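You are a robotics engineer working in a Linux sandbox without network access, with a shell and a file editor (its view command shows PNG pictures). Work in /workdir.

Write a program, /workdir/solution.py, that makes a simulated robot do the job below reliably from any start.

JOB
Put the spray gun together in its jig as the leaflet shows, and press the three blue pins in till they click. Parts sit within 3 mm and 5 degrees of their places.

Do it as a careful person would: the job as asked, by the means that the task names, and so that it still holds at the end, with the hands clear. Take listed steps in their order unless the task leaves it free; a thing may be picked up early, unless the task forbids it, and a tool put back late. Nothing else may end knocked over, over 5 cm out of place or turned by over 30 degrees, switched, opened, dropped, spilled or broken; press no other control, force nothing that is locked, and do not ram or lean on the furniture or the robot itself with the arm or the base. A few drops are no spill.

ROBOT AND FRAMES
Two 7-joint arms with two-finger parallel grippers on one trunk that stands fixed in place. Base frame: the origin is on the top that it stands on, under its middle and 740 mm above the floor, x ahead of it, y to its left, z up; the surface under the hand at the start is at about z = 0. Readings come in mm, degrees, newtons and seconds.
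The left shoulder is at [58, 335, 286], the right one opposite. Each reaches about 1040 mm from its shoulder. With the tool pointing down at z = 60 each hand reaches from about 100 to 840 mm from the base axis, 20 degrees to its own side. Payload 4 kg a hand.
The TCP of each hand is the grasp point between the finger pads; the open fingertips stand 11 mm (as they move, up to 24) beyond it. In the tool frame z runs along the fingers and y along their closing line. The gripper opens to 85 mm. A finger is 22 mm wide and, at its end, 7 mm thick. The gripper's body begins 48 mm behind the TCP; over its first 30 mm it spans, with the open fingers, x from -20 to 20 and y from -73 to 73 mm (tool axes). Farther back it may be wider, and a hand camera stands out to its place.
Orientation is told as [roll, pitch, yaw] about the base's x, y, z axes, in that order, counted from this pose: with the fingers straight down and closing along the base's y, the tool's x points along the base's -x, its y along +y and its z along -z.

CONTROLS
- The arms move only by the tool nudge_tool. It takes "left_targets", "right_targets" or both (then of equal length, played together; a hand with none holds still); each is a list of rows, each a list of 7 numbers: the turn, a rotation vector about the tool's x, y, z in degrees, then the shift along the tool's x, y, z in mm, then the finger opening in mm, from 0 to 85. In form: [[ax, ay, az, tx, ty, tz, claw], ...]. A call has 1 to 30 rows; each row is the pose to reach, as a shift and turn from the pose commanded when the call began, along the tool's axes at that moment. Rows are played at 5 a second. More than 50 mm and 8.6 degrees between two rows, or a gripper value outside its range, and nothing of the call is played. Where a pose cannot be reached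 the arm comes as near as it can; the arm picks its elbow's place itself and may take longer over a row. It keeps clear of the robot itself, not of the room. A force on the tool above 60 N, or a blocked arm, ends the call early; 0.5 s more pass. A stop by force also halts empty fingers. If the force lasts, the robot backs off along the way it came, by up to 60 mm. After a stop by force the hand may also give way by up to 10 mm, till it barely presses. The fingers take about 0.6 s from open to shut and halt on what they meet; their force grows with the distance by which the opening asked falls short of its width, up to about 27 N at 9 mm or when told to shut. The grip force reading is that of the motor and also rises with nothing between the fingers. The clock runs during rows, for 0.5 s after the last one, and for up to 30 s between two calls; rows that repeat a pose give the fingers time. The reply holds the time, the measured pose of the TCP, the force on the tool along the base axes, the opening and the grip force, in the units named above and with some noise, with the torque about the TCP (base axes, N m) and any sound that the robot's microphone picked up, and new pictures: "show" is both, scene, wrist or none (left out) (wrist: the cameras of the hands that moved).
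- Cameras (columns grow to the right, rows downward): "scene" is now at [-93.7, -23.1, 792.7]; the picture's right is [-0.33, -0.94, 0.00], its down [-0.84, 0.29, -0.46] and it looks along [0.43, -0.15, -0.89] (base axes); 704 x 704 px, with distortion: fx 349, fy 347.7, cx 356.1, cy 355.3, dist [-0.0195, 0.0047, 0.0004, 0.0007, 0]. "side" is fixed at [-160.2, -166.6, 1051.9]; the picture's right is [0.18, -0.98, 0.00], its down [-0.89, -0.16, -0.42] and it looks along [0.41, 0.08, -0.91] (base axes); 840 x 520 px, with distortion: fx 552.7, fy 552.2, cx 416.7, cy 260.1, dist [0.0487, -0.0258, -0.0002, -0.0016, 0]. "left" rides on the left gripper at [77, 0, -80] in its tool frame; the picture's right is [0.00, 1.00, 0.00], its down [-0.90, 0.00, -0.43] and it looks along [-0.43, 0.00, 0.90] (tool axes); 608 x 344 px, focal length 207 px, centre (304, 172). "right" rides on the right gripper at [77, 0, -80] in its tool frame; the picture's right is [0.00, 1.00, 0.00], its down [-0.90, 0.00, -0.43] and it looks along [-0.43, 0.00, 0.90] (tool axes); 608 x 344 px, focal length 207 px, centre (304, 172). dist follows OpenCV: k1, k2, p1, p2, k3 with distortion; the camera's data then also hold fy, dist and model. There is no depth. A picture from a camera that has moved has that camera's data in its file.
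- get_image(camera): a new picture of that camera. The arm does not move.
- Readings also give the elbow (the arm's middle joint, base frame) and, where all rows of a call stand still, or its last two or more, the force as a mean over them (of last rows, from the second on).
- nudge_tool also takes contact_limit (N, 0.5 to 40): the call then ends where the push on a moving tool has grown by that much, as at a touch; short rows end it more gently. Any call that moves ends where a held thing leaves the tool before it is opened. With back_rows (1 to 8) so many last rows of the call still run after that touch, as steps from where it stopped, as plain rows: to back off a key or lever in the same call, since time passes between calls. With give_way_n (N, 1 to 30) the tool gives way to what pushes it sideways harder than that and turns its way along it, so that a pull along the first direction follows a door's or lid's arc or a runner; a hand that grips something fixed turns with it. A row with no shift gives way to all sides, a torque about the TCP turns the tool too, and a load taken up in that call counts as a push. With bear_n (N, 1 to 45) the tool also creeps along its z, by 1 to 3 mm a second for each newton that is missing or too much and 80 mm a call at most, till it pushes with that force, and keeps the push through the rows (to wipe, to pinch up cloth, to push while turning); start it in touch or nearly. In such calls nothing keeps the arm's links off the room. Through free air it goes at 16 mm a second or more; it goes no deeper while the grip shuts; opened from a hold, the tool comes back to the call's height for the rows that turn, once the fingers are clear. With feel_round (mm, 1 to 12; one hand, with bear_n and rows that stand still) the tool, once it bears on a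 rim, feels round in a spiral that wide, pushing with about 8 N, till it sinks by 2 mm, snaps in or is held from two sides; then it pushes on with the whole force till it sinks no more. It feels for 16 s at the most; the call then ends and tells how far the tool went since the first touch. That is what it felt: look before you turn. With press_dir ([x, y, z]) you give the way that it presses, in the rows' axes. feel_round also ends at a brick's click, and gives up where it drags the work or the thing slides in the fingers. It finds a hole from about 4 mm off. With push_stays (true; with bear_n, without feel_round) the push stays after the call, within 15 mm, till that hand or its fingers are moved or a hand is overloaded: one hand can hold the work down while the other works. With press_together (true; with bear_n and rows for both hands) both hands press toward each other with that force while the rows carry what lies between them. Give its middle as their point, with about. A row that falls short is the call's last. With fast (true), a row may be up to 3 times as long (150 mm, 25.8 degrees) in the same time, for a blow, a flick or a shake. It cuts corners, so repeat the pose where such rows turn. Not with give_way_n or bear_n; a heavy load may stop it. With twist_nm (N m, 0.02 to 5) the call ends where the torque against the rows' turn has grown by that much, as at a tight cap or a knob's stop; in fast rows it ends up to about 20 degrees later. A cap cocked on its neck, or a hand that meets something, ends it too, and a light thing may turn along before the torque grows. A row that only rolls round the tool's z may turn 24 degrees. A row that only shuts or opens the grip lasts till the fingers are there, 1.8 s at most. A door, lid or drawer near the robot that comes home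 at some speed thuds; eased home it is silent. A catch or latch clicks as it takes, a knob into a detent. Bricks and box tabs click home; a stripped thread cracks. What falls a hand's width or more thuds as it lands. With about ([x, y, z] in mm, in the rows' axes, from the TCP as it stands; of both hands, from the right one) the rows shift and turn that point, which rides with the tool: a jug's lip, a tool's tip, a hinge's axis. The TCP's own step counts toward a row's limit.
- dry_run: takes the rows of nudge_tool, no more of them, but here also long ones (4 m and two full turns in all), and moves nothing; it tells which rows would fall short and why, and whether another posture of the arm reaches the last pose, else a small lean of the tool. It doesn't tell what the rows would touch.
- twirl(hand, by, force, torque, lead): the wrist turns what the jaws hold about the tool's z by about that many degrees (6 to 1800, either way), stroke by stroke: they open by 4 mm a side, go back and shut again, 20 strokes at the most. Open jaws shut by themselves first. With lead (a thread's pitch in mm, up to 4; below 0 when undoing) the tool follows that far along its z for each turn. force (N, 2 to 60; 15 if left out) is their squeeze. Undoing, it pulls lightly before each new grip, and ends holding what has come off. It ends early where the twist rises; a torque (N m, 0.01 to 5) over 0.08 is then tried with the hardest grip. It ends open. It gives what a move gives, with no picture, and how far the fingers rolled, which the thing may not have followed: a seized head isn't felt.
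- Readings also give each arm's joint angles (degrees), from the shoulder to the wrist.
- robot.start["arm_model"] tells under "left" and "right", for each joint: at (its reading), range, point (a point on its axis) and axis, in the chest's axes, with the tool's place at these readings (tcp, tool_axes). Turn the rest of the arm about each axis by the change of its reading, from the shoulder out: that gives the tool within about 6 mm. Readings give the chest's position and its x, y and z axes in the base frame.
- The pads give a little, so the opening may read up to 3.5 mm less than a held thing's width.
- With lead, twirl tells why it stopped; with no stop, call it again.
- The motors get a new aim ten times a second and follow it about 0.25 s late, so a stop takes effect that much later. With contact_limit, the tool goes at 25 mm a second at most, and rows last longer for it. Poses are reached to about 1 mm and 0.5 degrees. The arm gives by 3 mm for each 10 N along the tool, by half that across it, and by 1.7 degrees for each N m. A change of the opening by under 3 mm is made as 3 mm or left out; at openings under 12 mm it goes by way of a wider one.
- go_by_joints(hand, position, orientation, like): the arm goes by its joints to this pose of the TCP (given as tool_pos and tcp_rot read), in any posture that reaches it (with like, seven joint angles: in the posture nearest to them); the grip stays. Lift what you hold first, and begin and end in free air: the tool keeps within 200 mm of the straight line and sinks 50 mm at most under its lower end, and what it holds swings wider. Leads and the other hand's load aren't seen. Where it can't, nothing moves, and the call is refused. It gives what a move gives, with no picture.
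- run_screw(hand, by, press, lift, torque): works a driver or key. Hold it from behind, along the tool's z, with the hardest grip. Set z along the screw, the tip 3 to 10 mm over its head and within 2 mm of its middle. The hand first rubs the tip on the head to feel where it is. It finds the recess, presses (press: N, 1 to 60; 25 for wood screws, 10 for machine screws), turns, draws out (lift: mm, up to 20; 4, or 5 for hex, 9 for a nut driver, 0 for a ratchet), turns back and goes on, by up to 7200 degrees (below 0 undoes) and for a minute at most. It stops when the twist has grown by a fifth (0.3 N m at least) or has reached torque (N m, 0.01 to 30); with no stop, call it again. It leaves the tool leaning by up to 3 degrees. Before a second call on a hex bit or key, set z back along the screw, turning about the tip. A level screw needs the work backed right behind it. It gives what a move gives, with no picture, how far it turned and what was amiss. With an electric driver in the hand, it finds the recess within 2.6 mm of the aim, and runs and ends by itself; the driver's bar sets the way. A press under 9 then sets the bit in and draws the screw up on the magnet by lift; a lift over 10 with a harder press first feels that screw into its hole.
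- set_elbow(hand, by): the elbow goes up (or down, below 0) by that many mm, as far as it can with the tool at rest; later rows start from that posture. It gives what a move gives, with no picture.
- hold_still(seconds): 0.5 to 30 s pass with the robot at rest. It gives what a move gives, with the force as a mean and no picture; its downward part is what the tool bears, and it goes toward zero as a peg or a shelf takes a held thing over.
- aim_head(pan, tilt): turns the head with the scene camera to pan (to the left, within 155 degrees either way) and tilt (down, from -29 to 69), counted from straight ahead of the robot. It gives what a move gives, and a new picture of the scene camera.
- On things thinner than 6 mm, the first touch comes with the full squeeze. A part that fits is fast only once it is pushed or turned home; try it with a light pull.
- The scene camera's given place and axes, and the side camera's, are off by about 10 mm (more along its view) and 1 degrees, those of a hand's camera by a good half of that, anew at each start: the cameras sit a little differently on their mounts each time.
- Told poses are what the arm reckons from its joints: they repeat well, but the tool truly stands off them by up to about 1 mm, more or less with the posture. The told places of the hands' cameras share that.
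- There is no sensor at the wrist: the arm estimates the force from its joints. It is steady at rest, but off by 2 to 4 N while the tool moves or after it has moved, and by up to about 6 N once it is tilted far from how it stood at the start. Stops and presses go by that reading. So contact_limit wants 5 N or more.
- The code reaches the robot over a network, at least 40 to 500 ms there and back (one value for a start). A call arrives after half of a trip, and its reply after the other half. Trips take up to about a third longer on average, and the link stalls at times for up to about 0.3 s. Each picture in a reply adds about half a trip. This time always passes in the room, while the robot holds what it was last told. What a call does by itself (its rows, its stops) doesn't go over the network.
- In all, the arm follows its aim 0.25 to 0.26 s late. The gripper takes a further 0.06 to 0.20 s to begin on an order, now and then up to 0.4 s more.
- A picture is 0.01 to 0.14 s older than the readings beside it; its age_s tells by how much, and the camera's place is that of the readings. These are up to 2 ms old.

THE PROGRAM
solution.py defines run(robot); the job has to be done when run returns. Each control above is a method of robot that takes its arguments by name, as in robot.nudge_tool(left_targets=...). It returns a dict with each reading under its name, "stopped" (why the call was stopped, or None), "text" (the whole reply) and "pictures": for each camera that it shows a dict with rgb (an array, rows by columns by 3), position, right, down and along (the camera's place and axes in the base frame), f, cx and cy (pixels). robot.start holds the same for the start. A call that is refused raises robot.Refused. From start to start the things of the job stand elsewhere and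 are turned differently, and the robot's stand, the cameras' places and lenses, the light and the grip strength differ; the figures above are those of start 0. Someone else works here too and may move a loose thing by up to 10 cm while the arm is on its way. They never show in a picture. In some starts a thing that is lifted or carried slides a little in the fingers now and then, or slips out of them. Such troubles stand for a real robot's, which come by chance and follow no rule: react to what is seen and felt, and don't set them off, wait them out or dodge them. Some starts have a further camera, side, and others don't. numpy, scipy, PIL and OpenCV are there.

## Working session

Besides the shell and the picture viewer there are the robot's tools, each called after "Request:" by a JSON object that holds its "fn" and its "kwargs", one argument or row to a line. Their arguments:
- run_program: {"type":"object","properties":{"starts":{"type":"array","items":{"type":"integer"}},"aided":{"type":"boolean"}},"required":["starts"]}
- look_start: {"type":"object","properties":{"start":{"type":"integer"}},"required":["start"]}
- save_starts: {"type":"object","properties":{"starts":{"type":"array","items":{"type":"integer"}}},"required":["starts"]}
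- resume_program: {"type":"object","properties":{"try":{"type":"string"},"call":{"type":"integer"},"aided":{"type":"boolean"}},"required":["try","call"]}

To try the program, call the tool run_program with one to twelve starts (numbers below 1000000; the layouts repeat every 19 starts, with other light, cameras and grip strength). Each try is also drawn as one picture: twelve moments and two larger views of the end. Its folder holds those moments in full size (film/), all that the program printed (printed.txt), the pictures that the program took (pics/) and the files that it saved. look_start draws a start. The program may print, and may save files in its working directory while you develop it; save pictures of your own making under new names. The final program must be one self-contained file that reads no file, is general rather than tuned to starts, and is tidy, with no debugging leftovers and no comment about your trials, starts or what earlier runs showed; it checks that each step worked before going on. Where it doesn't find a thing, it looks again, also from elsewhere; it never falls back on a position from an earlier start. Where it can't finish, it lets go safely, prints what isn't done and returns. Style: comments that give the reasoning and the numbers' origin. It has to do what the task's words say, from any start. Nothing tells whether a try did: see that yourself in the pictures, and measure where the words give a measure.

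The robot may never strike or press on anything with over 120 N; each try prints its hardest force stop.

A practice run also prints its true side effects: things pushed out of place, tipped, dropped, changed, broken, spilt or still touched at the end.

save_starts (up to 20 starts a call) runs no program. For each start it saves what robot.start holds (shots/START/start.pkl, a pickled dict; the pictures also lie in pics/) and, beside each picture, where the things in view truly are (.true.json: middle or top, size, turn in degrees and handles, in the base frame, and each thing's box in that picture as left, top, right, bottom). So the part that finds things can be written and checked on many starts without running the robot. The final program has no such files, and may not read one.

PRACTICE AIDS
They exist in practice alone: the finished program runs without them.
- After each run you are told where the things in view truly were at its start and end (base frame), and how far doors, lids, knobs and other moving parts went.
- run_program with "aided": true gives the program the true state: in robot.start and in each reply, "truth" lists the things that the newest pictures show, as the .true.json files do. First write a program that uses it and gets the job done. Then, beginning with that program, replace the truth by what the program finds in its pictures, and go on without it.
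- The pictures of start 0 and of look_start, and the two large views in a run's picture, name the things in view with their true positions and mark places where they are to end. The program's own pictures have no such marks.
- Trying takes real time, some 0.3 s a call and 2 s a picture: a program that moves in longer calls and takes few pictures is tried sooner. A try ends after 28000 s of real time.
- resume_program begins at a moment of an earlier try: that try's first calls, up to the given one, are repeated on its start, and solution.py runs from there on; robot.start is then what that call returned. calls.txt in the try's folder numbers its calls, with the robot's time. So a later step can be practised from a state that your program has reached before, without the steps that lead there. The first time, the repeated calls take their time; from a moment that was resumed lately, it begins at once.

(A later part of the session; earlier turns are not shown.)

View /workdir/runs/030_start69/film.png

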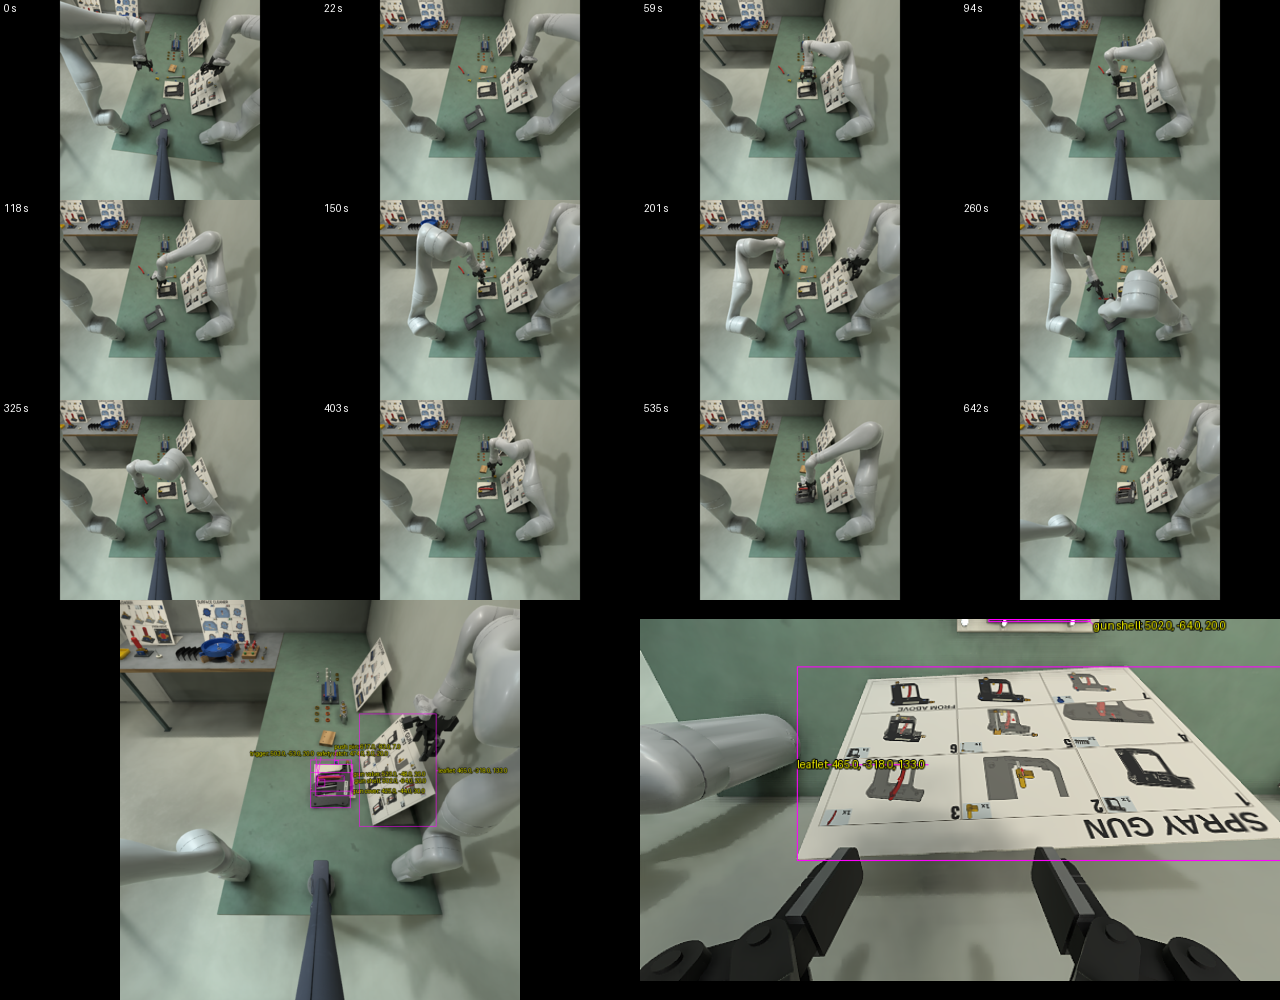

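```bash
cd /workdir && wc -l src/*.py && cat src/g_grips.py
```

```text
    98 src/a_head.py
   261 src/b_vision.py
   113 src/c_parts.py
   142 src/d_body.py
   125 src/e_room.py
   280 src/f_arm.py
   218 src/g_grips.py
   247 src/h_station.py
   276 src/i_find.py
   594 src/j_job.py
  2354 total


# ----------------------------------------------------------------------------
# How each part is held, and where it goes.
# ----------------------------------------------------------------------------


@dataclasses.dataclass(eq=False)
class Grip:
    pose: np.ndarray  # the tool's, in the part's frame
    width: float  # of the part between the pads
    opening: float  # with which the fingers come down
    cost: float
    rest: int = 0  # in which of its rests the part is put down from this grip

    def points(self):
        """The hand's skin as it comes down, and the fingertips once they have all but closed."""
        return np.vstack([hand_points(round(self.opening)), tip_points(round(self.width) + 4)])

    def tool(self, pose):
        """Where the tool goes for a part at this pose: with both fingertips equally high."""
        tool = pose @ self.pose
        turn = -np.degrees(np.arcsin(tool[2, 1])) * unit(np.cross(tool[:3, 1], UP))
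        return about(carry(tool, tip_beyond(self.width) * UP), 0, turn) @ tool

    def suits(self, pose):
        """Whether the hand then comes from above, closes about level and stays off the bench."""
        across, closing, along, height = (pose @ self.pose)[2]
        return (abs(closing) < 0.35 and along < -0.3
                and height + tip_beyond(self.width) * along - 11 * abs(across) > -1.5)


@dataclasses.dataclass(eq=False)
class Part:
    name: str
    shape: Shape
    edges: list  # the shapes that are fitted to pictures
    rests: list  # the poses in which it lies on the level z = 0, the usual one first
    grips: list  # these leave the fingers room in the shell
    ferry: list  # with these grips the part can only be moved to another spot on the bench
    places: list  # in the jig's frame; more than one where the part is round
    engage: float  # how far above its place it first meets something
    play: float  # how far it may be off to the side and still go down
    snag: float = 2.8  # how far short of its place it may stop; on a rib it would be 4.5 mm short
    drop: float = 0.0  # how far above its place it is let go
    passing: list = ()  # grips of the toppled part, from which the other hand takes it over

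    @property
    def small(self):
        """Whether it is the spring or a pin: these are round about their x axis, and roll."""
        return len(self.places) > 1

    def stands(self, pose):
        """Whether it is a small part on its end."""
        return self.small and abs(pose[2, 0]) > 0.7

    def lying_at(self, spot, rest=0):
        """Its pose on the bench with its middle over the spot."""
        pose = self.rests[rest]
        return shifted(pose, (spot - carry(pose, self.shape.middle)) * [1, 1, 0])


def pinches(x, y, headings, low, width, leans=(0,), cost=0.0, room=7):
    """Grips with the fingertips' middle at (x, y) and their lowest corner at z = low.

    The camera is toward the heading; the fingers come down with room mm to spare each side.
    A leaning pad's corner is lower than its middle, which is 11 mm from it.
    """
    back = frame((0, 0, -tip_beyond(width)))
    return [Grip(tool_pose((x, y, low + 11 * abs(np.sin(np.radians(lean)))), heading, lean) @ back,
                 width, width + 2 * room, cost + abs(lean) / 8)
            for heading in headings for lean in leans]


def nips(x, headings, low, width, leans, cost=0.0, room=7, y=0):
    """Leaning grips of a round thing that lies along x, with the pads' lower corners alone.

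    What these corners cover at the height of its axis has its middle at (x, y).
    """
    grips = []
    for heading, lean in itertools.product(headings, leans):
        angle = np.radians(abs(lean))
        ahead = (11 * np.cos(angle) + low / np.tan(2 * angle)) * np.sign(lean)
        tips = carry(flat(x, y, heading), (ahead, 0, 0))
        grips += pinches(*tips[:2], [heading], low, width, [lean], cost, room)
    return grips


def all_round(shape, low, slack=0.0):
    """Upright grips of a small part that lies along x, from all sides, for a tight spot.

    Square on, they are surest.  The part is wider than its shape by slack.
    """
    grips = []
    for heading, aside in itertools.product(range(0, 360, 15), (0, 4, -4)):
        along, across, _ = carry(flat(0, 0, -heading), shape.corners).T
        x, y, _ = carry(flat(0, 0, heading), (along.mean() + aside, midway(across), 0))
        cost = 4 * abs(np.sin(np.radians([heading, 2 * heading]))).sum() + abs(aside) / 4
        grips += pinches(x, y, [heading], low, np.ptp(across) + slack, (0,), cost + 1, 3.5)
    return grips


def lying(height):
    return flat(0, 0, 0, height)


def on_end(height):
    """With x upward."""
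    return frame((0, 0, height), (0, -90, 0))


def toppled(shape, heading=None):
    """On the side that faces this heading, with its top toward -x; or else upside down."""
    pose = (frame(turn=(180, 0, 0)) if heading is None
            else frame(turn=(0, -90, 0)) @ flat(0, 0, 180 - heading))
    return shifted(pose, -carry(pose, shape.corners)[:, 2].min() * UP)


def regrasped(grips, pose, rest=0):
    """Grips that were laid out round the part at this pose, in the part's own frame."""
    return [dataclasses.replace(grip, pose=inverse(pose) @ grip.pose, rest=rest) for grip in grips]


def tumbling(rest):
    """Grips across the ends of the catch on this side, for a quarter turn about the pads.

    Taken by its top it can be stood up; taken by its bottom, brought down from its back.
    The ends are round, with their axes 4 mm up, and the catch is 19 mm thick.  Where there
    is no room for that, it is first taken out by its faces.
    """
    across = carry(CATCH_RESTS[rest], CATCH.corners)[:, 1]
    pose, width = shifted(CATCH_RESTS[rest], (0, -midway(across), -4.2)), np.ptp(across)
    by_top = nips(-14.5, [0], -3, width, [60]) + nips(-16.5, [180], -3, width, [-30])
    others = nips(-4.5, [180], -3, width, [60])
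    for y, low in itertools.product((0, 9, -9), (-2, 3)):
        others += pinches(-9.5, y, [90, 270], low, 19, LEANS[:3], 16 + abs(y) / 3 + low / 2, room=5)
    return regrasped(by_top, pose) + regrasped(others, pose, rest)


def offering(rest):
    """Grips at either end of the toppled trigger, with the camera turned away from its middle."""
    pose, grips = TRIGGER_RESTS[rest], []
    width = 12 if abs(pose[2, 2]) > 0.5 else 19
    for place, outward in (((-0.3, -100, 9.5), -1), ((-2.2, -21, 9.5), 1)):
        heading = yaw_of(pose @ flat(0, 0, 90 * outward))
        grips += pinches(*carry(pose, place)[:2], [heading], 3, width, (0, 20, -20))
    return regrasped(grips, pose, rest)


LEANS = (0, 15, -15, 30, -30)
# A part that has fallen may lie on any side of its hull.
CATCH_RESTS = [lying(0)] + [toppled(CATCH, heading) for heading in (15.7, 155.5, 259.5, None)]
TRIGGER_RESTS = [lying(0)] + [toppled(TRIGGER, heading) for heading in (0.1, 182.3, None)]

# The catch is held high on its thumb lever, so that the fingertips stay above the shell's rim.
CATCH_PART = Part(
    "safety catch", CATCH, [CATCH], CATCH_RESTS,
    grips=pinches(-3.55, 20.2, [-80], 10.5, 9, (0, 10, -10), room=5),
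    ferry=(pinches(-3.7, 21, [-80, 100], 5, 9, LEANS, room=5)
           + pinches(-2.1, 11.7, [10, 190], 4, 38, LEANS, 2, room=5)
           + tumbling(1) + tumbling(2) + tumbling(3)),
    places=[flat(*CATCH_POST, 0, FLOOR)], engage=TOP - FLOOR, play=0.7)

# The trigger is held by its blade, where the fingers come down in the shell's window.
SECTIONS = [(0, 4, 90, 17), (-2.7, -25, 84, 12), (-3.5, -52, 92.3, 12), (-2.6, -70, 92.3, 12),
            (0.9, -105, 97.4, 12)]  # x, y, heading and width along it; its middle is at y = -52
TRIGGER_PART = Part(
    "trigger", TRIGGER, [TRIGGER], TRIGGER_RESTS,
    grips=(pinches(-3.2, -30, [84], 4, 12, LEANS[:3], room=6)
           + pinches(-3.5, -50, [92.3], 4, 12, LEANS[:3], 2, room=6)),
    ferry=[grip for x, y, heading, width in SECTIONS for grip in
           pinches(x, y, [heading, heading + 180], 4, width, LEANS, abs(y + 52) / 20, room=5)],
    places=[flat(*TRIGGER_POST, 0, FLOOR)], engage=TOP - FLOOR, play=0.7, snag=3.5,
    passing=offering(1) + offering(2) + offering(3))

# The fingertips reach just under the spring's axis, and so stay above the pocket's sides.
# Between the rib and the trigger's arm it has 2.5 mm to spare.
SPRING_PART = Part(
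    "spring", SPRING, [SPRING], [lying(5.5), on_end(12.5)],
    grips=pinches(0, 0, [0, 180], -2.3, 11, room=4),
    ferry=(all_round(SPRING, -2.6, 1.7) + nips(0, [0, 180], -2.8, 11, LEANS[1:], room=4)
           + [grip for y in (0, 2.5, -2.5)
              for grip in nips(0, [90, 270], -2, 25, (40, -40), 4, 3.5, y)]
           + nips(7.5, [0], -3.5, 11, [-30], 8)),  # this one lays it down if it stands on end
    places=[flat(-19.8, 55, yaw, RIM) for yaw in (0, 180)], engage=15, play=0.65, drop=0.8)

# The valve is held by its inlet pipe, near its centre of mass and between two ribs.
VALVE_PART = Part(
    "valve", VALVE, [BRASS], [lying(9.5)],
    grips=pinches(5.1, -44.5, [99.8], -3, 12, room=4),
    ferry=(pinches(5.1, -44.5, [99.8, -80.2], -7, 12, LEANS)
           + pinches(9.5, -70, [99.8, -80.2], -7, 12, LEANS, 5)),
    places=[flat(39, 67.3, 0, RIM)], engage=12, play=0.7, drop=0.5)

# The cover is held across the handle, with one finger in the window.  Where it misses a post or
# a boss, it stops about 4 mm short or more.
COVER_PART = Part(
    "cover", COVER, [COVER, LABEL], [lying(0)],
    grips=pinches(53.6, 7.5, [101.8], 2.5, 44.2, (0, 12, -12), room=6),
    ferry=(pinches(53.6, 7.5, [101.8, -78.2], 2, 44.2, LEANS)
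           + pinches(-5, 59.3, [0, 180], 2, 62, LEANS, 1)),
    places=[flat(0, 0, 0, RIM)], engage=TOP - RIM, play=0.7, snag=2.0)

# A pin is taken by its head from behind, so that a quarter turn about the pads stands it up
# with its shaft free.  It is 26.8 mm long, and is let go with its tip 10 mm under the cover's top.
PIN_PARTS = [Part(
    f"pin {number}", PIN, [PIN], [lying(5.75), on_end(0)],
    grips=[dataclasses.replace(grip, cost=cost)
           for grip, cost in zip(nips(2, [0], -4.5, 11.5, (60, 52)), (0, 2))],
    ferry=(pinches(4.5, 0, [0, 180], -4, 11.5) + nips(4.5, [0, 180], -4.5, 11.5, LEANS[1:])
           + all_round(PIN, -4)
           + nips(24, [0], -4.5, 4.8, [-30], 15)),  # this one lays it down if it stands on its head
    places=[flat(*hole, yaw, TOP + 26.8 - 10) @ frame(turn=(0, 90, 0))
            for yaw in range(0, 360, 20)],
    engage=10, play=1.3) for number, hole in enumerate(PIN_HOLES, 1)]

PARTS = [CATCH_PART, TRIGGER_PART, SPRING_PART, VALVE_PART, COVER_PART] + PIN_PARTS
```

```bash
cd /workdir && sed -n 1,420p src/j_job.py
```

```text
# ----------------------------------------------------------------------------
# The job.
# ----------------------------------------------------------------------------

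TOUCH = 8  # N; the force reading itself strays by up to 4 N on the move
CARRY = TOP + 14  # the height of a load's underside on its way: about 10 mm over the pins
HOME = TOP + 4.4  # the top of a pin's head once it has clicked
OVER_GUN = TOP + 9  # below this, the grips are laid out to clear the gun by its true shape
TRIES, DRAGS = 10, 6  # for each part
FREE, GRAZING = 1.5, 5  # rubs: a corner of a finger in the map's spare cell, and an edge of it
# Where a part that doesn't go down is tried next, in steps of twice its play: along the
# pads, where it can slide unseen, and across them.
PROBES = np.array([(0, 0), (1, 0), (-1, 0), (0, 1), (0, -1), (2, 0), (-2, 0)])
# Besides a mishap, a fit to a picture that shows nothing of use can end in one of the others.
TROUBLES = (Mishap, ArithmeticError, LookupError, ValueError, cv2.error)

# A way to take a part that lies at pose; with no place, it only gets to a better spot.
Way = collections.namedtuple("Way", "cost arm grip place pose")


def hover(tool):
    """The pose from which the hand looks before it grips: 45 mm up, and back if it leans."""
    return shifted(tool, 27 * UP - 18 * tool[:3, 2])


class Job:
    """The steps of the assembly, and what to do when one of them goes wrong."""

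    def __init__(self, station):
        self.station, self.finder = station, Finder(station)
        self.arm = station.arms[0]
        self.grip = None  # the one in use
        self.last = {}  # part: where it was last known to be
        self.attempt = None  # the arm and the tool's pose that it is working toward
        self.setbacks = []  # the attempts that have failed
        self.misses = collections.Counter()  # part: how often it didn't go down
        self.drags = collections.Counter()  # part: how often it was dragged

    # Choosing.

    def take_over(self, arm):
        self.arm = arm
        self.station.use(arm)

    def rooms(self):
        return {arm: self.station.room(arm) for arm in self.station.arms}

    def over_jig(self, part, pose):
        return self.station.jig_distance(carry(pose, part.shape.middle)) < 0

    def distaste(self, arm, tool):
        """A cost for what is like a failed attempt, for the fingers or for the arm."""
        cost = 0
        for other, failed in self.setbacks:
            distance, angle = apart(tool, failed)
            cost += max(1 - distance / 40, 0) * (3 * (tool[:3, 1] @ failed[:3, 1]) ** 2
                                                 + 6 * (arm is other) * max(1 - angle / 45, 0))
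        return cost

    def grip_cost(self, arm, pose, grip, room, above=0):
        """How bad it is to grip, or to let go of, a part at this pose."""
        if not grip.suits(pose):
            return np.inf
        tool = grip.tool(pose)
        cost = arm.cost(tool, room, grip.points, above)
        if cost < np.inf:
            cost += 0.8 * arm.cost(hover(tool), room, SWEEP, above) + self.distaste(arm, tool)
        return cost

    def ways_in(self, part, rooms):
        """Each arm and grip with which the part can be put in, with the best place for it."""
        ways = []
        for arm, grip in itertools.product(rooms, part.grips):
            costs = [self.grip_cost(arm, self.station.jig @ place, grip, rooms[arm], OVER_GUN)
                     for place in part.places]
            if min(costs) < np.inf:
                place = part.places[np.argmin(costs)]
                ways.append(Way(min(costs) + grip.cost, arm, grip, place, None))
        if not ways:
            raise Mishap(f"no arm reaches the place of the {part.name}")
        return ways

    def options(self, part, pose, above=0):
        """The ways to pick the part up, the best first; what is below above isn't minded."""
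        rooms = self.rooms()
        ways = self.ways_in(part, rooms)
        detour = 13 + min(way.cost for way in ways)  # every further lift may end in a drop
        if part is COVER_PART and self.over_jig(part, pose):
            ways = []  # it has to come off first, for a look at what it hides
        ways += [Way(detour + grip.cost, arm, grip, None, None)
                 for arm in rooms for grip in (*part.ferry, *part.passing)]
        turns = range(0, 360, 30) if part.stands(pose) else [0]  # on end, it has no front
        poses = [pose @ frame(turn=(turn, 0, 0)) for turn in turns]
        options = []
        for way, turned in itertools.product(ways, poses):
            change = 3 * (way.arm is not self.arm) + 2 * (way.arm.mount is None)
            cost = self.grip_cost(way.arm, turned, way.grip, rooms[way.arm], above)
            options.append(way._replace(pose=turned, cost=way.cost + change + cost))
        return sorted(options, key=lambda way: way.cost)

    def stage(self, part):
        """A free spot on the bench where the load can be put for an easy pick."""
        station, rooms, carrier, grip = self.station, self.rooms(), self.arm, self.grip
        pose = carrier.pose @ carrier.load[1]
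        ways = self.ways_in(part, rooms) if grip.rest == 0 else [
            Way(0, carrier, other, None, None) for other in (*part.ferry, *part.passing)
            if other.rest == 0 or other in part.passing]
        # The spots lie 40 mm apart.  A finger and its room to open take 20 mm beside the part.
        free = distance_to(~station.bench.bare | (rooms[carrier].close > 0))
        spots = GRID[::20, ::20][free[::20, ::20] > 25]
        spots = spots[spots[:, 0] > 110]  # beside the stand the arms are cramped
        goal = (carry(pose, part.shape.middle) + station.jig[:3, 3]) / 2
        appeal = np.minimum(free[cells(spots)], 90) / 8 - np.linalg.norm(spots - goal, axis=1) / 40
        best, count = (np.inf, None), 0
        for spot, yaw in itertools.product(spots[np.argsort(-appeal)], range(0, 360, 30)):
            target = flat(*spot[:2], yaw) @ part.lying_at(0, grip.rest)
            if free[cells(carry(target, part.shape.corners))].min() < 20:
                continue
            count += 1
            if count > 500 or (count > 100 and best[0] < 6):  # the load shouldn't hang for long
                break
            cost = self.grip_cost(carrier, target, grip, rooms[carrier])
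            cost += apart(pose, target)[1] / 200
            if cost < best[0]:
                cost += min(self.grip_cost(way.arm, target, way.grip, rooms[way.arm])
                            + way.cost + 3 * (way.arm is not carrier) for way in ways)
                if cost < best[0]:
                    best = cost, target
        if best[1] is None:
            raise Mishap(f"there is no free spot for the {part.name}")
        return best[1]

    # Looking and taking.

    def look_at(self, shape, pose, first):
        """A picture from above that the shape fills well; by the arm first, if that can."""
        station, spot, distance = self.station, carry(pose, shape.middle), 150 + shape.size / 2
        for arm in sorted(station.arms, key=lambda arm: arm is not first):
            if station.lookout(arm, spot, distance, station.room(arm, passing=True))[1] is not None:
                self.take_over(arm)
                return station.look(arm, spot, distance)
        raise Mishap("no hand can get to look there")

    def find(self, part):
        """The part's pose, from a close look."""
        station, tried = self.station, []
        for guess in self.finder.guesses(part, self.last.get(part)):
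            spot = carry(guess, part.shape.middle)
            if any(np.linalg.norm((spot - other)[:2]) < 50 for other in tried):
                continue
            tried.append(spot)
            # The arm that can take it should look; a guess is too rough to mind what is beside it.
            way = self.options(part, guess, above=120)[0]
            try:
                view = self.look_at(part.shape, guess, way.arm if way.cost < np.inf else self.arm)
            except Mishap:
                continue
            self.finder.forget(part, guess)
            pose = self.finder.spot(part, view, spot)
            if pose is not None:
                self.last[part] = pose
                return pose
            station.take_in(view, radius=1.2 * view.eye[2])
        raise Missing(f"the {part.name} isn't to be seen")

    def sight(self, part, pose):
        """The part's pose from just above it; a pin that is to go in is also seen from the side."""
        arm, station = self.arm, self.station
        self.attempt = arm, self.grip.tool(pose)
        stops, views = [hover(self.attempt[1])], [self.finder.proof] * (part.shape is not PIN)
        if part.shape is PIN and self.grip in part.grips:
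            room = station.room(arm, passing=True)
            sides = [stops[0] @ frame(way) for way in box((0,), (110, -110), (-20, -55))]
            costs = [arm.cost(side, room, hand_points(85)) for side in sides]
            if min(costs) < 10:
                stops.insert(0, sides[np.argmin(costs)])
        views += [station.view_from(arm, stop) for stop in stops]
        seen, share = self.finder.locate(part, views, pose)
        if share < SURE:
            raise Mishap(f"the {part.name} isn't where it was")
        self.last[part] = seen
        return seen

    def grasp(self, part, arm, grip, pose, doubt=0):
        """Shut the fingers on the part, which is at this pose; its width is unsure by doubt."""
        arm.set_fingers(0)
        # The pads give by up to 3.5 mm.  A small part that is taken aslant turns to a lesser width.
        least = 2 if part.small and grip in part.ferry else max(grip.width - 4 - doubt, 2)
        if not least < arm.gap < grip.width + 2 + doubt:
            raise Mishap(f"the fingers didn't close on the {part.name}")
        # The closing fingers centre the part, and turn it till it lies along the pads.
        tips = frame(tip_beyond(grip.width) * UP)
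        miss = inverse(arm.pose @ tips) @ pose @ grip.pose @ tips
        miss = frame(miss[:3, 3] * [1, 0, 1], turn_of(miss) * [0, 1, 0])
        arm.load = part.shape, tips @ miss @ inverse(grip.pose @ tips)

    def pick(self, part, pose):
        """Come down on the part from just above, grip it and lift it."""
        arm, grip = self.arm, self.grip
        tool = grip.tool(pose)
        arm.nudge((hover(tool), 85, 10), (hover(tool), grip.opening, 1),
                  (shifted(tool, 22 * UP), grip.opening, 5), (tool, grip.opening, 3),
                  contact_limit=TOUCH)
        for _ in range(2):
            if 2 < apart(arm.pose, tool)[0] < 8:  # the hand backs off from a graze on the bench
                arm.aim = arm.pose
                arm.nudge((shifted(tool, UP), grip.opening, 1.5), contact_limit=TOUCH)
        if apart(arm.pose, tool)[0] > 2.5:
            raise Mishap(f"the fingers don't get down to the {part.name}")
        self.grasp(part, arm, grip, pose)
        self.finder.forget(part, pose)
        self.lift(part)

    def drags_for(self, part, pose):
        """(cost, arm, the tool's first and last pose, the part's new pose) of each possible drag.

        Under the shut fingertips a small part slides along lengthwise; sideways it rolls, at
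        half their pace.
        """
        rooms = self.rooms()
        pose = flat(*pose[:2, 3], yaw_of(pose), pose[2, 3])
        middle, room, skin = part.shape.middle - 2 * UP, rooms[self.arm], hand_points(0)
        belly = middle + box((-9, 0, 9), (-2, 2), (0,))
        around = middle + box(range(-16, 17, 4), range(-18, 19, 4), (0,))  # what the fingers need

        def crowding(move):
            """How little room there is after the move, and what stands in the part's way."""
            blocked = room.rub(carry(pose, belly + np.linspace(0, 1, 5)[:, None, None] * move))
            return (room.rub(carry(pose, around + move)) + 10 * (blocked.max() - blocked[0])
                    + abs(move).sum() / 30)

        # Moves are by a half or a whole of its length, and by half of its width.
        moves = [move for move in box((0, 14, -14, 28, -28), (0, 6, -6), (0,)) if move.any()]
        crown = part.shape.pieces[0].mean(0) + 4 * UP  # a little under the top
        for move, arm, yaw, aside in itertools.product(sorted(moves, key=crowding)[:3], rooms,
                                                       range(0, 360, 45), (0, 4, -4)):
            tools = [pose @ tool_pose(crown + (0, aside, 0) + way, yaw) @ FROM_TIPS
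                     for way in (0, move * (1, 2, 0))]
            if all(rooms[arm].rub(carry(tool, skin)) < GRAZING for tool in tools):
                cost = sum(arm.cost(tool, rooms[arm], skin) for tool in tools)
                cost += crowding(move) + 3 * (arm is not self.arm) + self.distaste(arm, tools[1])
                yield cost, arm, *tools, pose @ frame(move)

    def drag(self, part, pose):
        """Move a small part to where it is less hemmed in; tells whether there was room to."""
        cost, *best = min(self.drags_for(part, pose), key=lambda drag: drag[0], default=[np.inf])
        if cost == np.inf:
            return False
        arm, start, end, moved = best
        self.take_over(arm)
        self.drags[part] += 1
        self.setbacks.append((arm, end))  # if it is needed again, it hasn't helped
        arm.travel(shifted(start, 42 * UP))
        arm.set_fingers(0)
        arm.nudge((shifted(start, 16 * UP), 0, 6), (shifted(start, -3 * UP), 0, 1.5),
                  contact_limit=TOUCH)
        arm.nudge((shifted(arm.aim, (end - start)[:3, 3]), 0, 2), bear_n=6)  # just over the noise
        away = hover(arm.aim)
        arm.nudge((shifted(arm.aim, 6 * UP), 0, 2), (away, 0, 12), (away, 85, 1))
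        self.last[part] = moved
        return True

    def lift(self, part):
        """Raise the load to its height for carrying, slowly at first."""
        arm = self.arm
        rise = CARRY - carry(arm.pose, arm.skin())[:, 2].min()
        arm.nudge((shifted(arm.aim, 6 * UP), 0, 3), (shifted(arm.aim, max(rise, 7) * UP), 0, 12))
        self.check_hold(part)

    def holds(self):
        return self.arm.load is not None and self.arm.gap > 2  # a pin's shaft is 4.8 mm thick

    def check_hold(self, part):
        if not self.holds():
            raise Mishap(f"the {part.name} slipped out of the fingers")

    def see_load(self, part, view):
        """Measure how the part sits in the fingers.

        It can slide and turn only along the pads, and the valve can roll on its pipe.
        """
        arm = self.arm
        tool, held, pinch = arm.pose, arm.load[1], (tip_beyond(arm.gap) - 4) * UP
        sigma = (0.4, 0.1, 0.5, 2, 1.2, 0.3) if part is VALVE_PART else (1, 0.1, 0.7, 0.3, 3, 0.5)
        pose, share = fit_part(part, [view], lambda x: tool @ about(pinch, x[:3], x[3:]) @ held,
                               sigma)
        if share > SURE:
            arm.load = part.shape, inverse(tool) @ pose

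    def hand_over(self, part, taker):
        """Stand the toppled trigger up: it is rolled half way, and the other hand takes it on."""
        station, giver = self.station, self.arm
        rooms = {arm: station.room(arm, passing=True) for arm in station.arms}
        rooms[taker].balls = rooms[taker].balls[:len(KEEP_OFF)]  # the giver will be elsewhere
        # The grips have to be 65 mm apart, with the cameras outward.
        own = self.grip.pose[1, 3]
        ahead = 1 if own < -60 else -1
        grips = [grip for grip in part.ferry
                 if (grip.pose[1, 3] - own) * ahead > 65 and grip.pose[1, 0] * ahead > 0.9]
        back, held, ajar = frame(-60 * UP), giver.load[1], hand_points(30)

        def cost_of(arm, tool, room, points):
            """Each hand has to be able to stand there, and to back away."""
            return arm.cost(tool, room, points) + arm.cost(tool @ back, room, ajar)

        def best_grip(pose, room):
            costs = [grip.cost + cost_of(taker, pose @ grip.pose, room, ajar) for grip in grips]
            return min(costs), grips[np.argmin(costs)]

        # The hands meet between the arms, as low as they can and not over the jig.
        offers, spots = [], box(range(250, 600, 100), (-120, 0, 120), (85, 130, 180))
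        for spot, yaw, roll in itertools.product(spots, range(0, 360, 45), (45, -45, 90, -90)):
            pose = frame(spot, yaw * UP) @ frame(turn=(0, roll, 0)) @ frame(-part.shape.middle)
            if max((pose @ inverse(held))[2, 2], -pose[2, 2]) < 0.1:  # no tool points up
                offers.append((cost_of(giver, pose @ inverse(held), rooms[giver], giver.skin())
                               + spot[2] / 25 + 5 * (station.jig_distance(spot) < 60), pose))
        offers = sorted(offers, key=lambda offer: offer[0])[:60]
        _, pose = min(offers, key=lambda offer: offer[0] + best_grip(offer[1], rooms[taker])[0])
        giver.travel(pose @ inverse(held))
        self.see_load(part, station.view(giver))
        station.parked.discard(taker)
        pose = giver.pose @ giver.load[1]
        cost, grip = best_grip(pose, station.room(taker, passing=True))
        if cost == np.inf:
            raise Mishap(f"the other hand can't get at the {part.name}")
        tool = pose @ grip.pose
        taker.set_fingers(30)
        taker.travel(tool @ back)
        try:
            if taker.nudge((tool, 30, 4), contact_limit=TOUCH):
                raise Mishap(f"the other hand met something on its way to the {part.name}")
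            self.grasp(part, taker, grip, pose, 5)  # on its side, its hub can be taken for its tail
            self.arm, self.grip = taker, grip
        finally:
            # Whichever hand is left over lets go and backs away.
            idle = giver if self.arm is taker else taker
            idle.set_fingers(35)
            idle.load = None
            idle.nudge((idle.aim @ back, 35, 12))
        self.take_over(taker)

    # Putting.

    def bring(self, pose, rise):
        """Carry the load to at least rise mm over this pose."""
        arm = self.arm
        tool = pose @ inverse(arm.load[1])
        self.attempt = arm, tool
        arm.travel(shifted(tool, max(CARRY - carry(tool, arm.skin())[:, 2].min(), rise) * UP))

    def lower(self, part, pose, engage, limit=TOUCH):
        """Lower the load to this pose, slowly where it engages."""
        end = pose @ inverse(self.arm.load[1])
        legs = (engage + 3, 6), (max(engage - 6, 2), 1.5), (1.5, 3), (-0.3, 1)  # height, mm a row
        self.arm.nudge(*[(shifted(end, rise * UP), 0, stride) for rise, stride in legs],
                       contact_limit=limit)
        self.check_hold(part)

    def let_go(self):
        """Open the fingers a little, leave upward and open them fully."""
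        arm = self.arm
        if arm.opening == 0:  # if they never shut, they may stand in a tight spot and would wedge
            arm.set_fingers(arm.gap + 6)
        arm.load = None
        arm.nudge((shifted(arm.aim, 26 * UP), arm.opening, 8), (hover(arm.aim), arm.opening, 12),
                  (hover(arm.aim), 85, 1))

    def set_down(self, part):
        """Put the load on a good spot of the bench."""
        target = self.stage(part)
        self.bring(target, 11)
        self.check_hold(part)
        self.lower(part, shifted(target, 0.5 * UP), 3)
        self.last[part] = target
        self.let_go()

    def insert(self, part, place):
        """Put the load into its place, aiming by a picture that shows both."""
        arm, station = self.arm, self.station

        def is_down():
            self.check_hold(part)
            return (arm.pose @ arm.load[1] - station.jig @ place)[2, 3] < part.drop + part.snag

        # A cover that misses may turn what is under it, so that is seen to before each try.
        for _ in range(1 if part is COVER_PART else len(PROBES)):
            self.bring(station.jig @ place, part.engage + 8)
            self.check_hold(part)
            view = station.view(arm)
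            if part is not SPRING_PART:  # that lies in the fingers' shadow
                self.see_load(part, view)
            if part is not COVER_PART:  # that hides the jig
                station.see_jig(view, view.mask(part.shape, arm.pose @ arm.load[1], 5))
            along, across = 2 * part.play * PROBES[self.misses[part] % len(PROBES)]
            closing = unit(arm.pose[:3, 1] * [1, 1, 0])
            aside = along * np.cross(closing, UP) + across * closing + part.drop * UP
            # A pin's point has to bend the arm into line as it runs down the funnel of its hole.
            limit = 2 * TOUCH if part.shape is PIN else TOUCH
            self.lower(part, shifted(station.jig @ place, aside), part.engage, limit)
            if part.shape is PIN and not is_down():  # it stands on the funnel's rim: feel for that
                downward = (-arm.aim[2, :3]).tolist()
                arm.nudge((arm.aim, 0, 1), bear_n=9, feel_round=4, press_dir=downward)
            if is_down():
                self.last[part], self.misses[part] = station.jig @ place, 0
                return self.let_go()
            self.misses[part] += 1
            self.lift(part)
        raise Mishap(f"the {part.name} doesn't go down to its place")

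    def press(self, part):
        """Push a pin that stands in its hole home, with the shut fingertips."""
        station, options = self.station, []
        hole = (station.jig @ part.places[0])[:2, 3]
        for (arm, room), yaw, lean in itertools.product(self.rooms().items(), range(0, 360, 30),
                                                        LEANS[:3]):
            # Leaning tips rest on the rim of the head's top, 4.35 mm from its middle.
            height = HOME + 4.35 * abs(np.tan(np.radians(lean)))
            home = tool_pose((*hole, height), yaw, lean) @ FROM_TIPS
```

```bash
cd /workdir && sed -n 420,600p src/j_job.py
```

```text
            home = tool_pose((*hole, height), yaw, lean) @ FROM_TIPS
            cost = sum(arm.cost(shifted(home, rise * UP), room, hand_points(0), OVER_GUN)
                       for rise in (-5, 40))
            cost += abs(lean) / 4 + 6 * (arm is not self.arm) + apart(home, arm.pose)[1] / 100
            options.append((cost + self.distaste(arm, home), arm, home))
        _, arm, home = min(options, key=lambda option: option[0])
        self.take_over(arm)
        self.attempt = arm, home
        arm.travel(shifted(home, 40 * UP))
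        arm.glide(shifted(home, 21 * UP), 0)
        for push in (22, 40):  # N; a push fit takes 30 at the most, and the arm gives 0.3 mm a N
            arm.nudge((shifted(home, -(0.3 * push + 2) * UP), 0, 1.5), contact_limit=push)
            # A pin that hasn't clicked stands 7 mm higher; with none, the tips are on the cover.
            level = abs(arm.pose[2, 3] - home[2, 3]) < 2.2
            if level and station.reply["heard"]:
                break
        arm.nudge((shifted(home, 36 * UP), 0, 8), (shifted(home, 36 * UP), 85, 1))
        if not level:
            raise Mishap(f"{part.name} doesn't click in")

    # Checking.

    def sits(self, part, view):
        """Whether the picture shows the part well inside the 3 mm and 5 degrees allowed.

        For a pin it is enough that it stands in its hole.
        """
        station = self.station
        station.see_jig(view, view.mask(part.shape, station.jig @ part.places[0], 4))
        place = station.jig @ part.places[0]
        if part.shape is PIN:
            seen, share = fit_stub(view, place)
            return share > 0.55 and apart(seen, place)[0] < 7
        if part is SPRING_PART:  # its fit strays by 2.5 mm and 4 degrees; its pocket is tighter
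            seen, share = fit_coil(view, place)
            return share > SURE and apart(seen, place)[0] < 4 and apart(seen, place)[1] < 10
        seen, share = fit_near(part, [view], place, ASKEW if part.shape.size > 150 else LEVEL)
        # A height shows less surely than a place, but what rides on a rib is 4.5 mm up.
        shifts = carry(seen - place, [(0, 0, 0), part.shape.middle]) * [1, 1, 0.7]
        off = np.linalg.norm(shifts, axis=1).max()
        return share > SURE and off < 2.4 and apart(seen, place)[1] < 4

    def seems_in(self, part):
        """The same, from a picture taken for the purpose."""
        place = self.station.jig @ part.places[0]
        return self.sits(part, self.look_at(part.shape, place, self.arm))

    def review(self, tool):
        """Before the cover hides them, see where the jig is and that the inner parts still sit.

        The hand looks from over its pose with the cover, where the arm has the same error.
        """
        station = self.station
        self.attempt = self.arm, tool
        view = station.view_from(self.arm, shifted(tool, 70 * UP))
        for part in list(station.fitted):
            if not (self.sits(part, view) or self.seems_in(part)):
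                del station.fitted[part]
                raise Mishap(f"the {part.name} has shifted")
        station.see_jig(view)

    # The steps.

    def clear_ways(self, part, pose):
        """The possible ways to pick the part up, and whether it is too hemmed in for them.

        Fingers that close on a wall along with a small part would lift the shell.
        """
        ways = [way for way in self.options(part, pose) if way.cost < np.inf]
        if not part.small or part.stands(pose):
            return ways, False
        rooms = self.rooms()
        rubs = [rooms[way.arm].rub(carry(way.grip.tool(pose), way.grip.points)) for way in ways]
        least = min(rubs, default=np.inf)
        limit = FREE if least <= FREE else GRAZING
        hemmed = least > (FREE if self.over_jig(part, pose) else GRAZING)
        return [way for way, rub in zip(ways, rubs) if rub <= limit], hemmed

    def fetch(self, part):
        """Take the part and put it in; it is first moved if it lies badly for that."""
        station, pose = self.station, self.find(part)
        for _ in range(7):  # enough to drag it out, turn it over twice and set it down afresh
            ways, hemmed = self.clear_ways(part, pose)
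            if hemmed and self.drags[part] < DRAGS and self.drag(part, pose):
                pose = self.find(part)
                continue
            if not ways:
                raise Mishap(f"no hand can take the {part.name} as it lies")
            _, arm, self.grip, place, planned = ways[0]
            other = next(other for other in station.arms if other is not arm)
            if self.grip in part.passing and other.mount is None:
                self.take_over(other)  # its camera has to be measured while its hand is empty
            if part is COVER_PART and place is not None:
                self.take_over(arm)
                self.review(self.grip.tool(station.jig @ place))
            self.take_over(arm)
            pose, room = self.sight(part, planned), station.room(arm)
            now, before = (self.grip_cost(arm, at, self.grip, room) for at in (pose, planned))
            if now > before + 3:
                continue  # as it truly lies, another grip may suit it better
            self.pick(part, pose)
            if place is not None:
                return self.insert(part, place)
            if self.grip in part.passing:
                self.hand_over(part, other)
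            self.set_down(part)
            pose = self.find(part)
        raise Mishap(f"the {part.name} can't be brought into a good grip")

    def step(self, part):
        """One try at the leaflet's step for this part."""
        station, self.attempt = self.station, None
        if station.plate is None:
            station.survey()
            self.take_over(min(station.arms, key=lambda arm: np.linalg.norm(
                arm.chain.shoulder - station.jig[:3, 3])))
            # The search for the spring puts its block on the map.
            next(self.finder.sightings(SPRING_PART, station.overviews), None)
        # After a mishap over the jig, the part may be in its place all the same.
        if not (part in self.last and self.over_jig(part, self.last[part]) and self.seems_in(part)):
            self.fetch(part)
            self.grip = None
            if not self.sits(part, station.view(self.arm)):
                raise Mishap(f"the {part.name} doesn't seem to sit right")
        place = part.places[0]
        if part.shape is PIN:
            self.press(part)
            place = shifted(place, (HOME - place[2, 3]) * UP)
        station.fitted[part] = place

    def recover(self, part):
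        """Bring the hand into free air, empty, and note where the part may be."""
        arm = self.arm
        if self.attempt:
            self.setbacks.append(self.attempt)
        if self.holds():
            with contextlib.suppress(*TROUBLES):
                self.set_down(part)
        self.grip = None
        if arm.load:  # a move ends where its load falls, so that lies about under the hand
            held = arm.pose @ arm.load[1]
            self.last[part] = part.lying_at(carry(held, part.shape.middle))
            if self.holds():  # with no better spot, it is lowered onto what is under it
                height = carry(held, part.shape.corners)[:, 2].min()
                stride = max(2, height / 25)  # a call has 30 rows at the most
                arm.nudge((shifted(arm.aim, -height * UP), 0, stride), contact_limit=TOUCH)
        if arm.load or arm.opening < 85:
            self.let_go()

    def assemble(self):
        """Take the steps in the leaflet's order, each till it works; gives the parts left over."""
        failures = collections.Counter()
        while True:
            left = [part for part in PARTS if part not in self.station.fitted]
            if not left or failures[left[0]] >= TRIES:
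                return left
            try:
                self.step(left[0])
            except TROUBLES as why:
                print(f"Setback: {why}.")
                failures[left[0]] += getattr(why, "weight", 1)
                with contextlib.suppress(*TROUBLES):
                    self.recover(left[0])


def run(robot):
    job = Job(Station(robot))
    left = job.assemble()
    if job.station.jig is not None:  # else the hands have never come down
        with contextlib.suppress(*TROUBLES):
            job.station.park(job.arm)
    if left:
        print("Not done: " + ", ".join(part.name for part in left) + ".")
    else:
        print("The spray gun is put together.")
```

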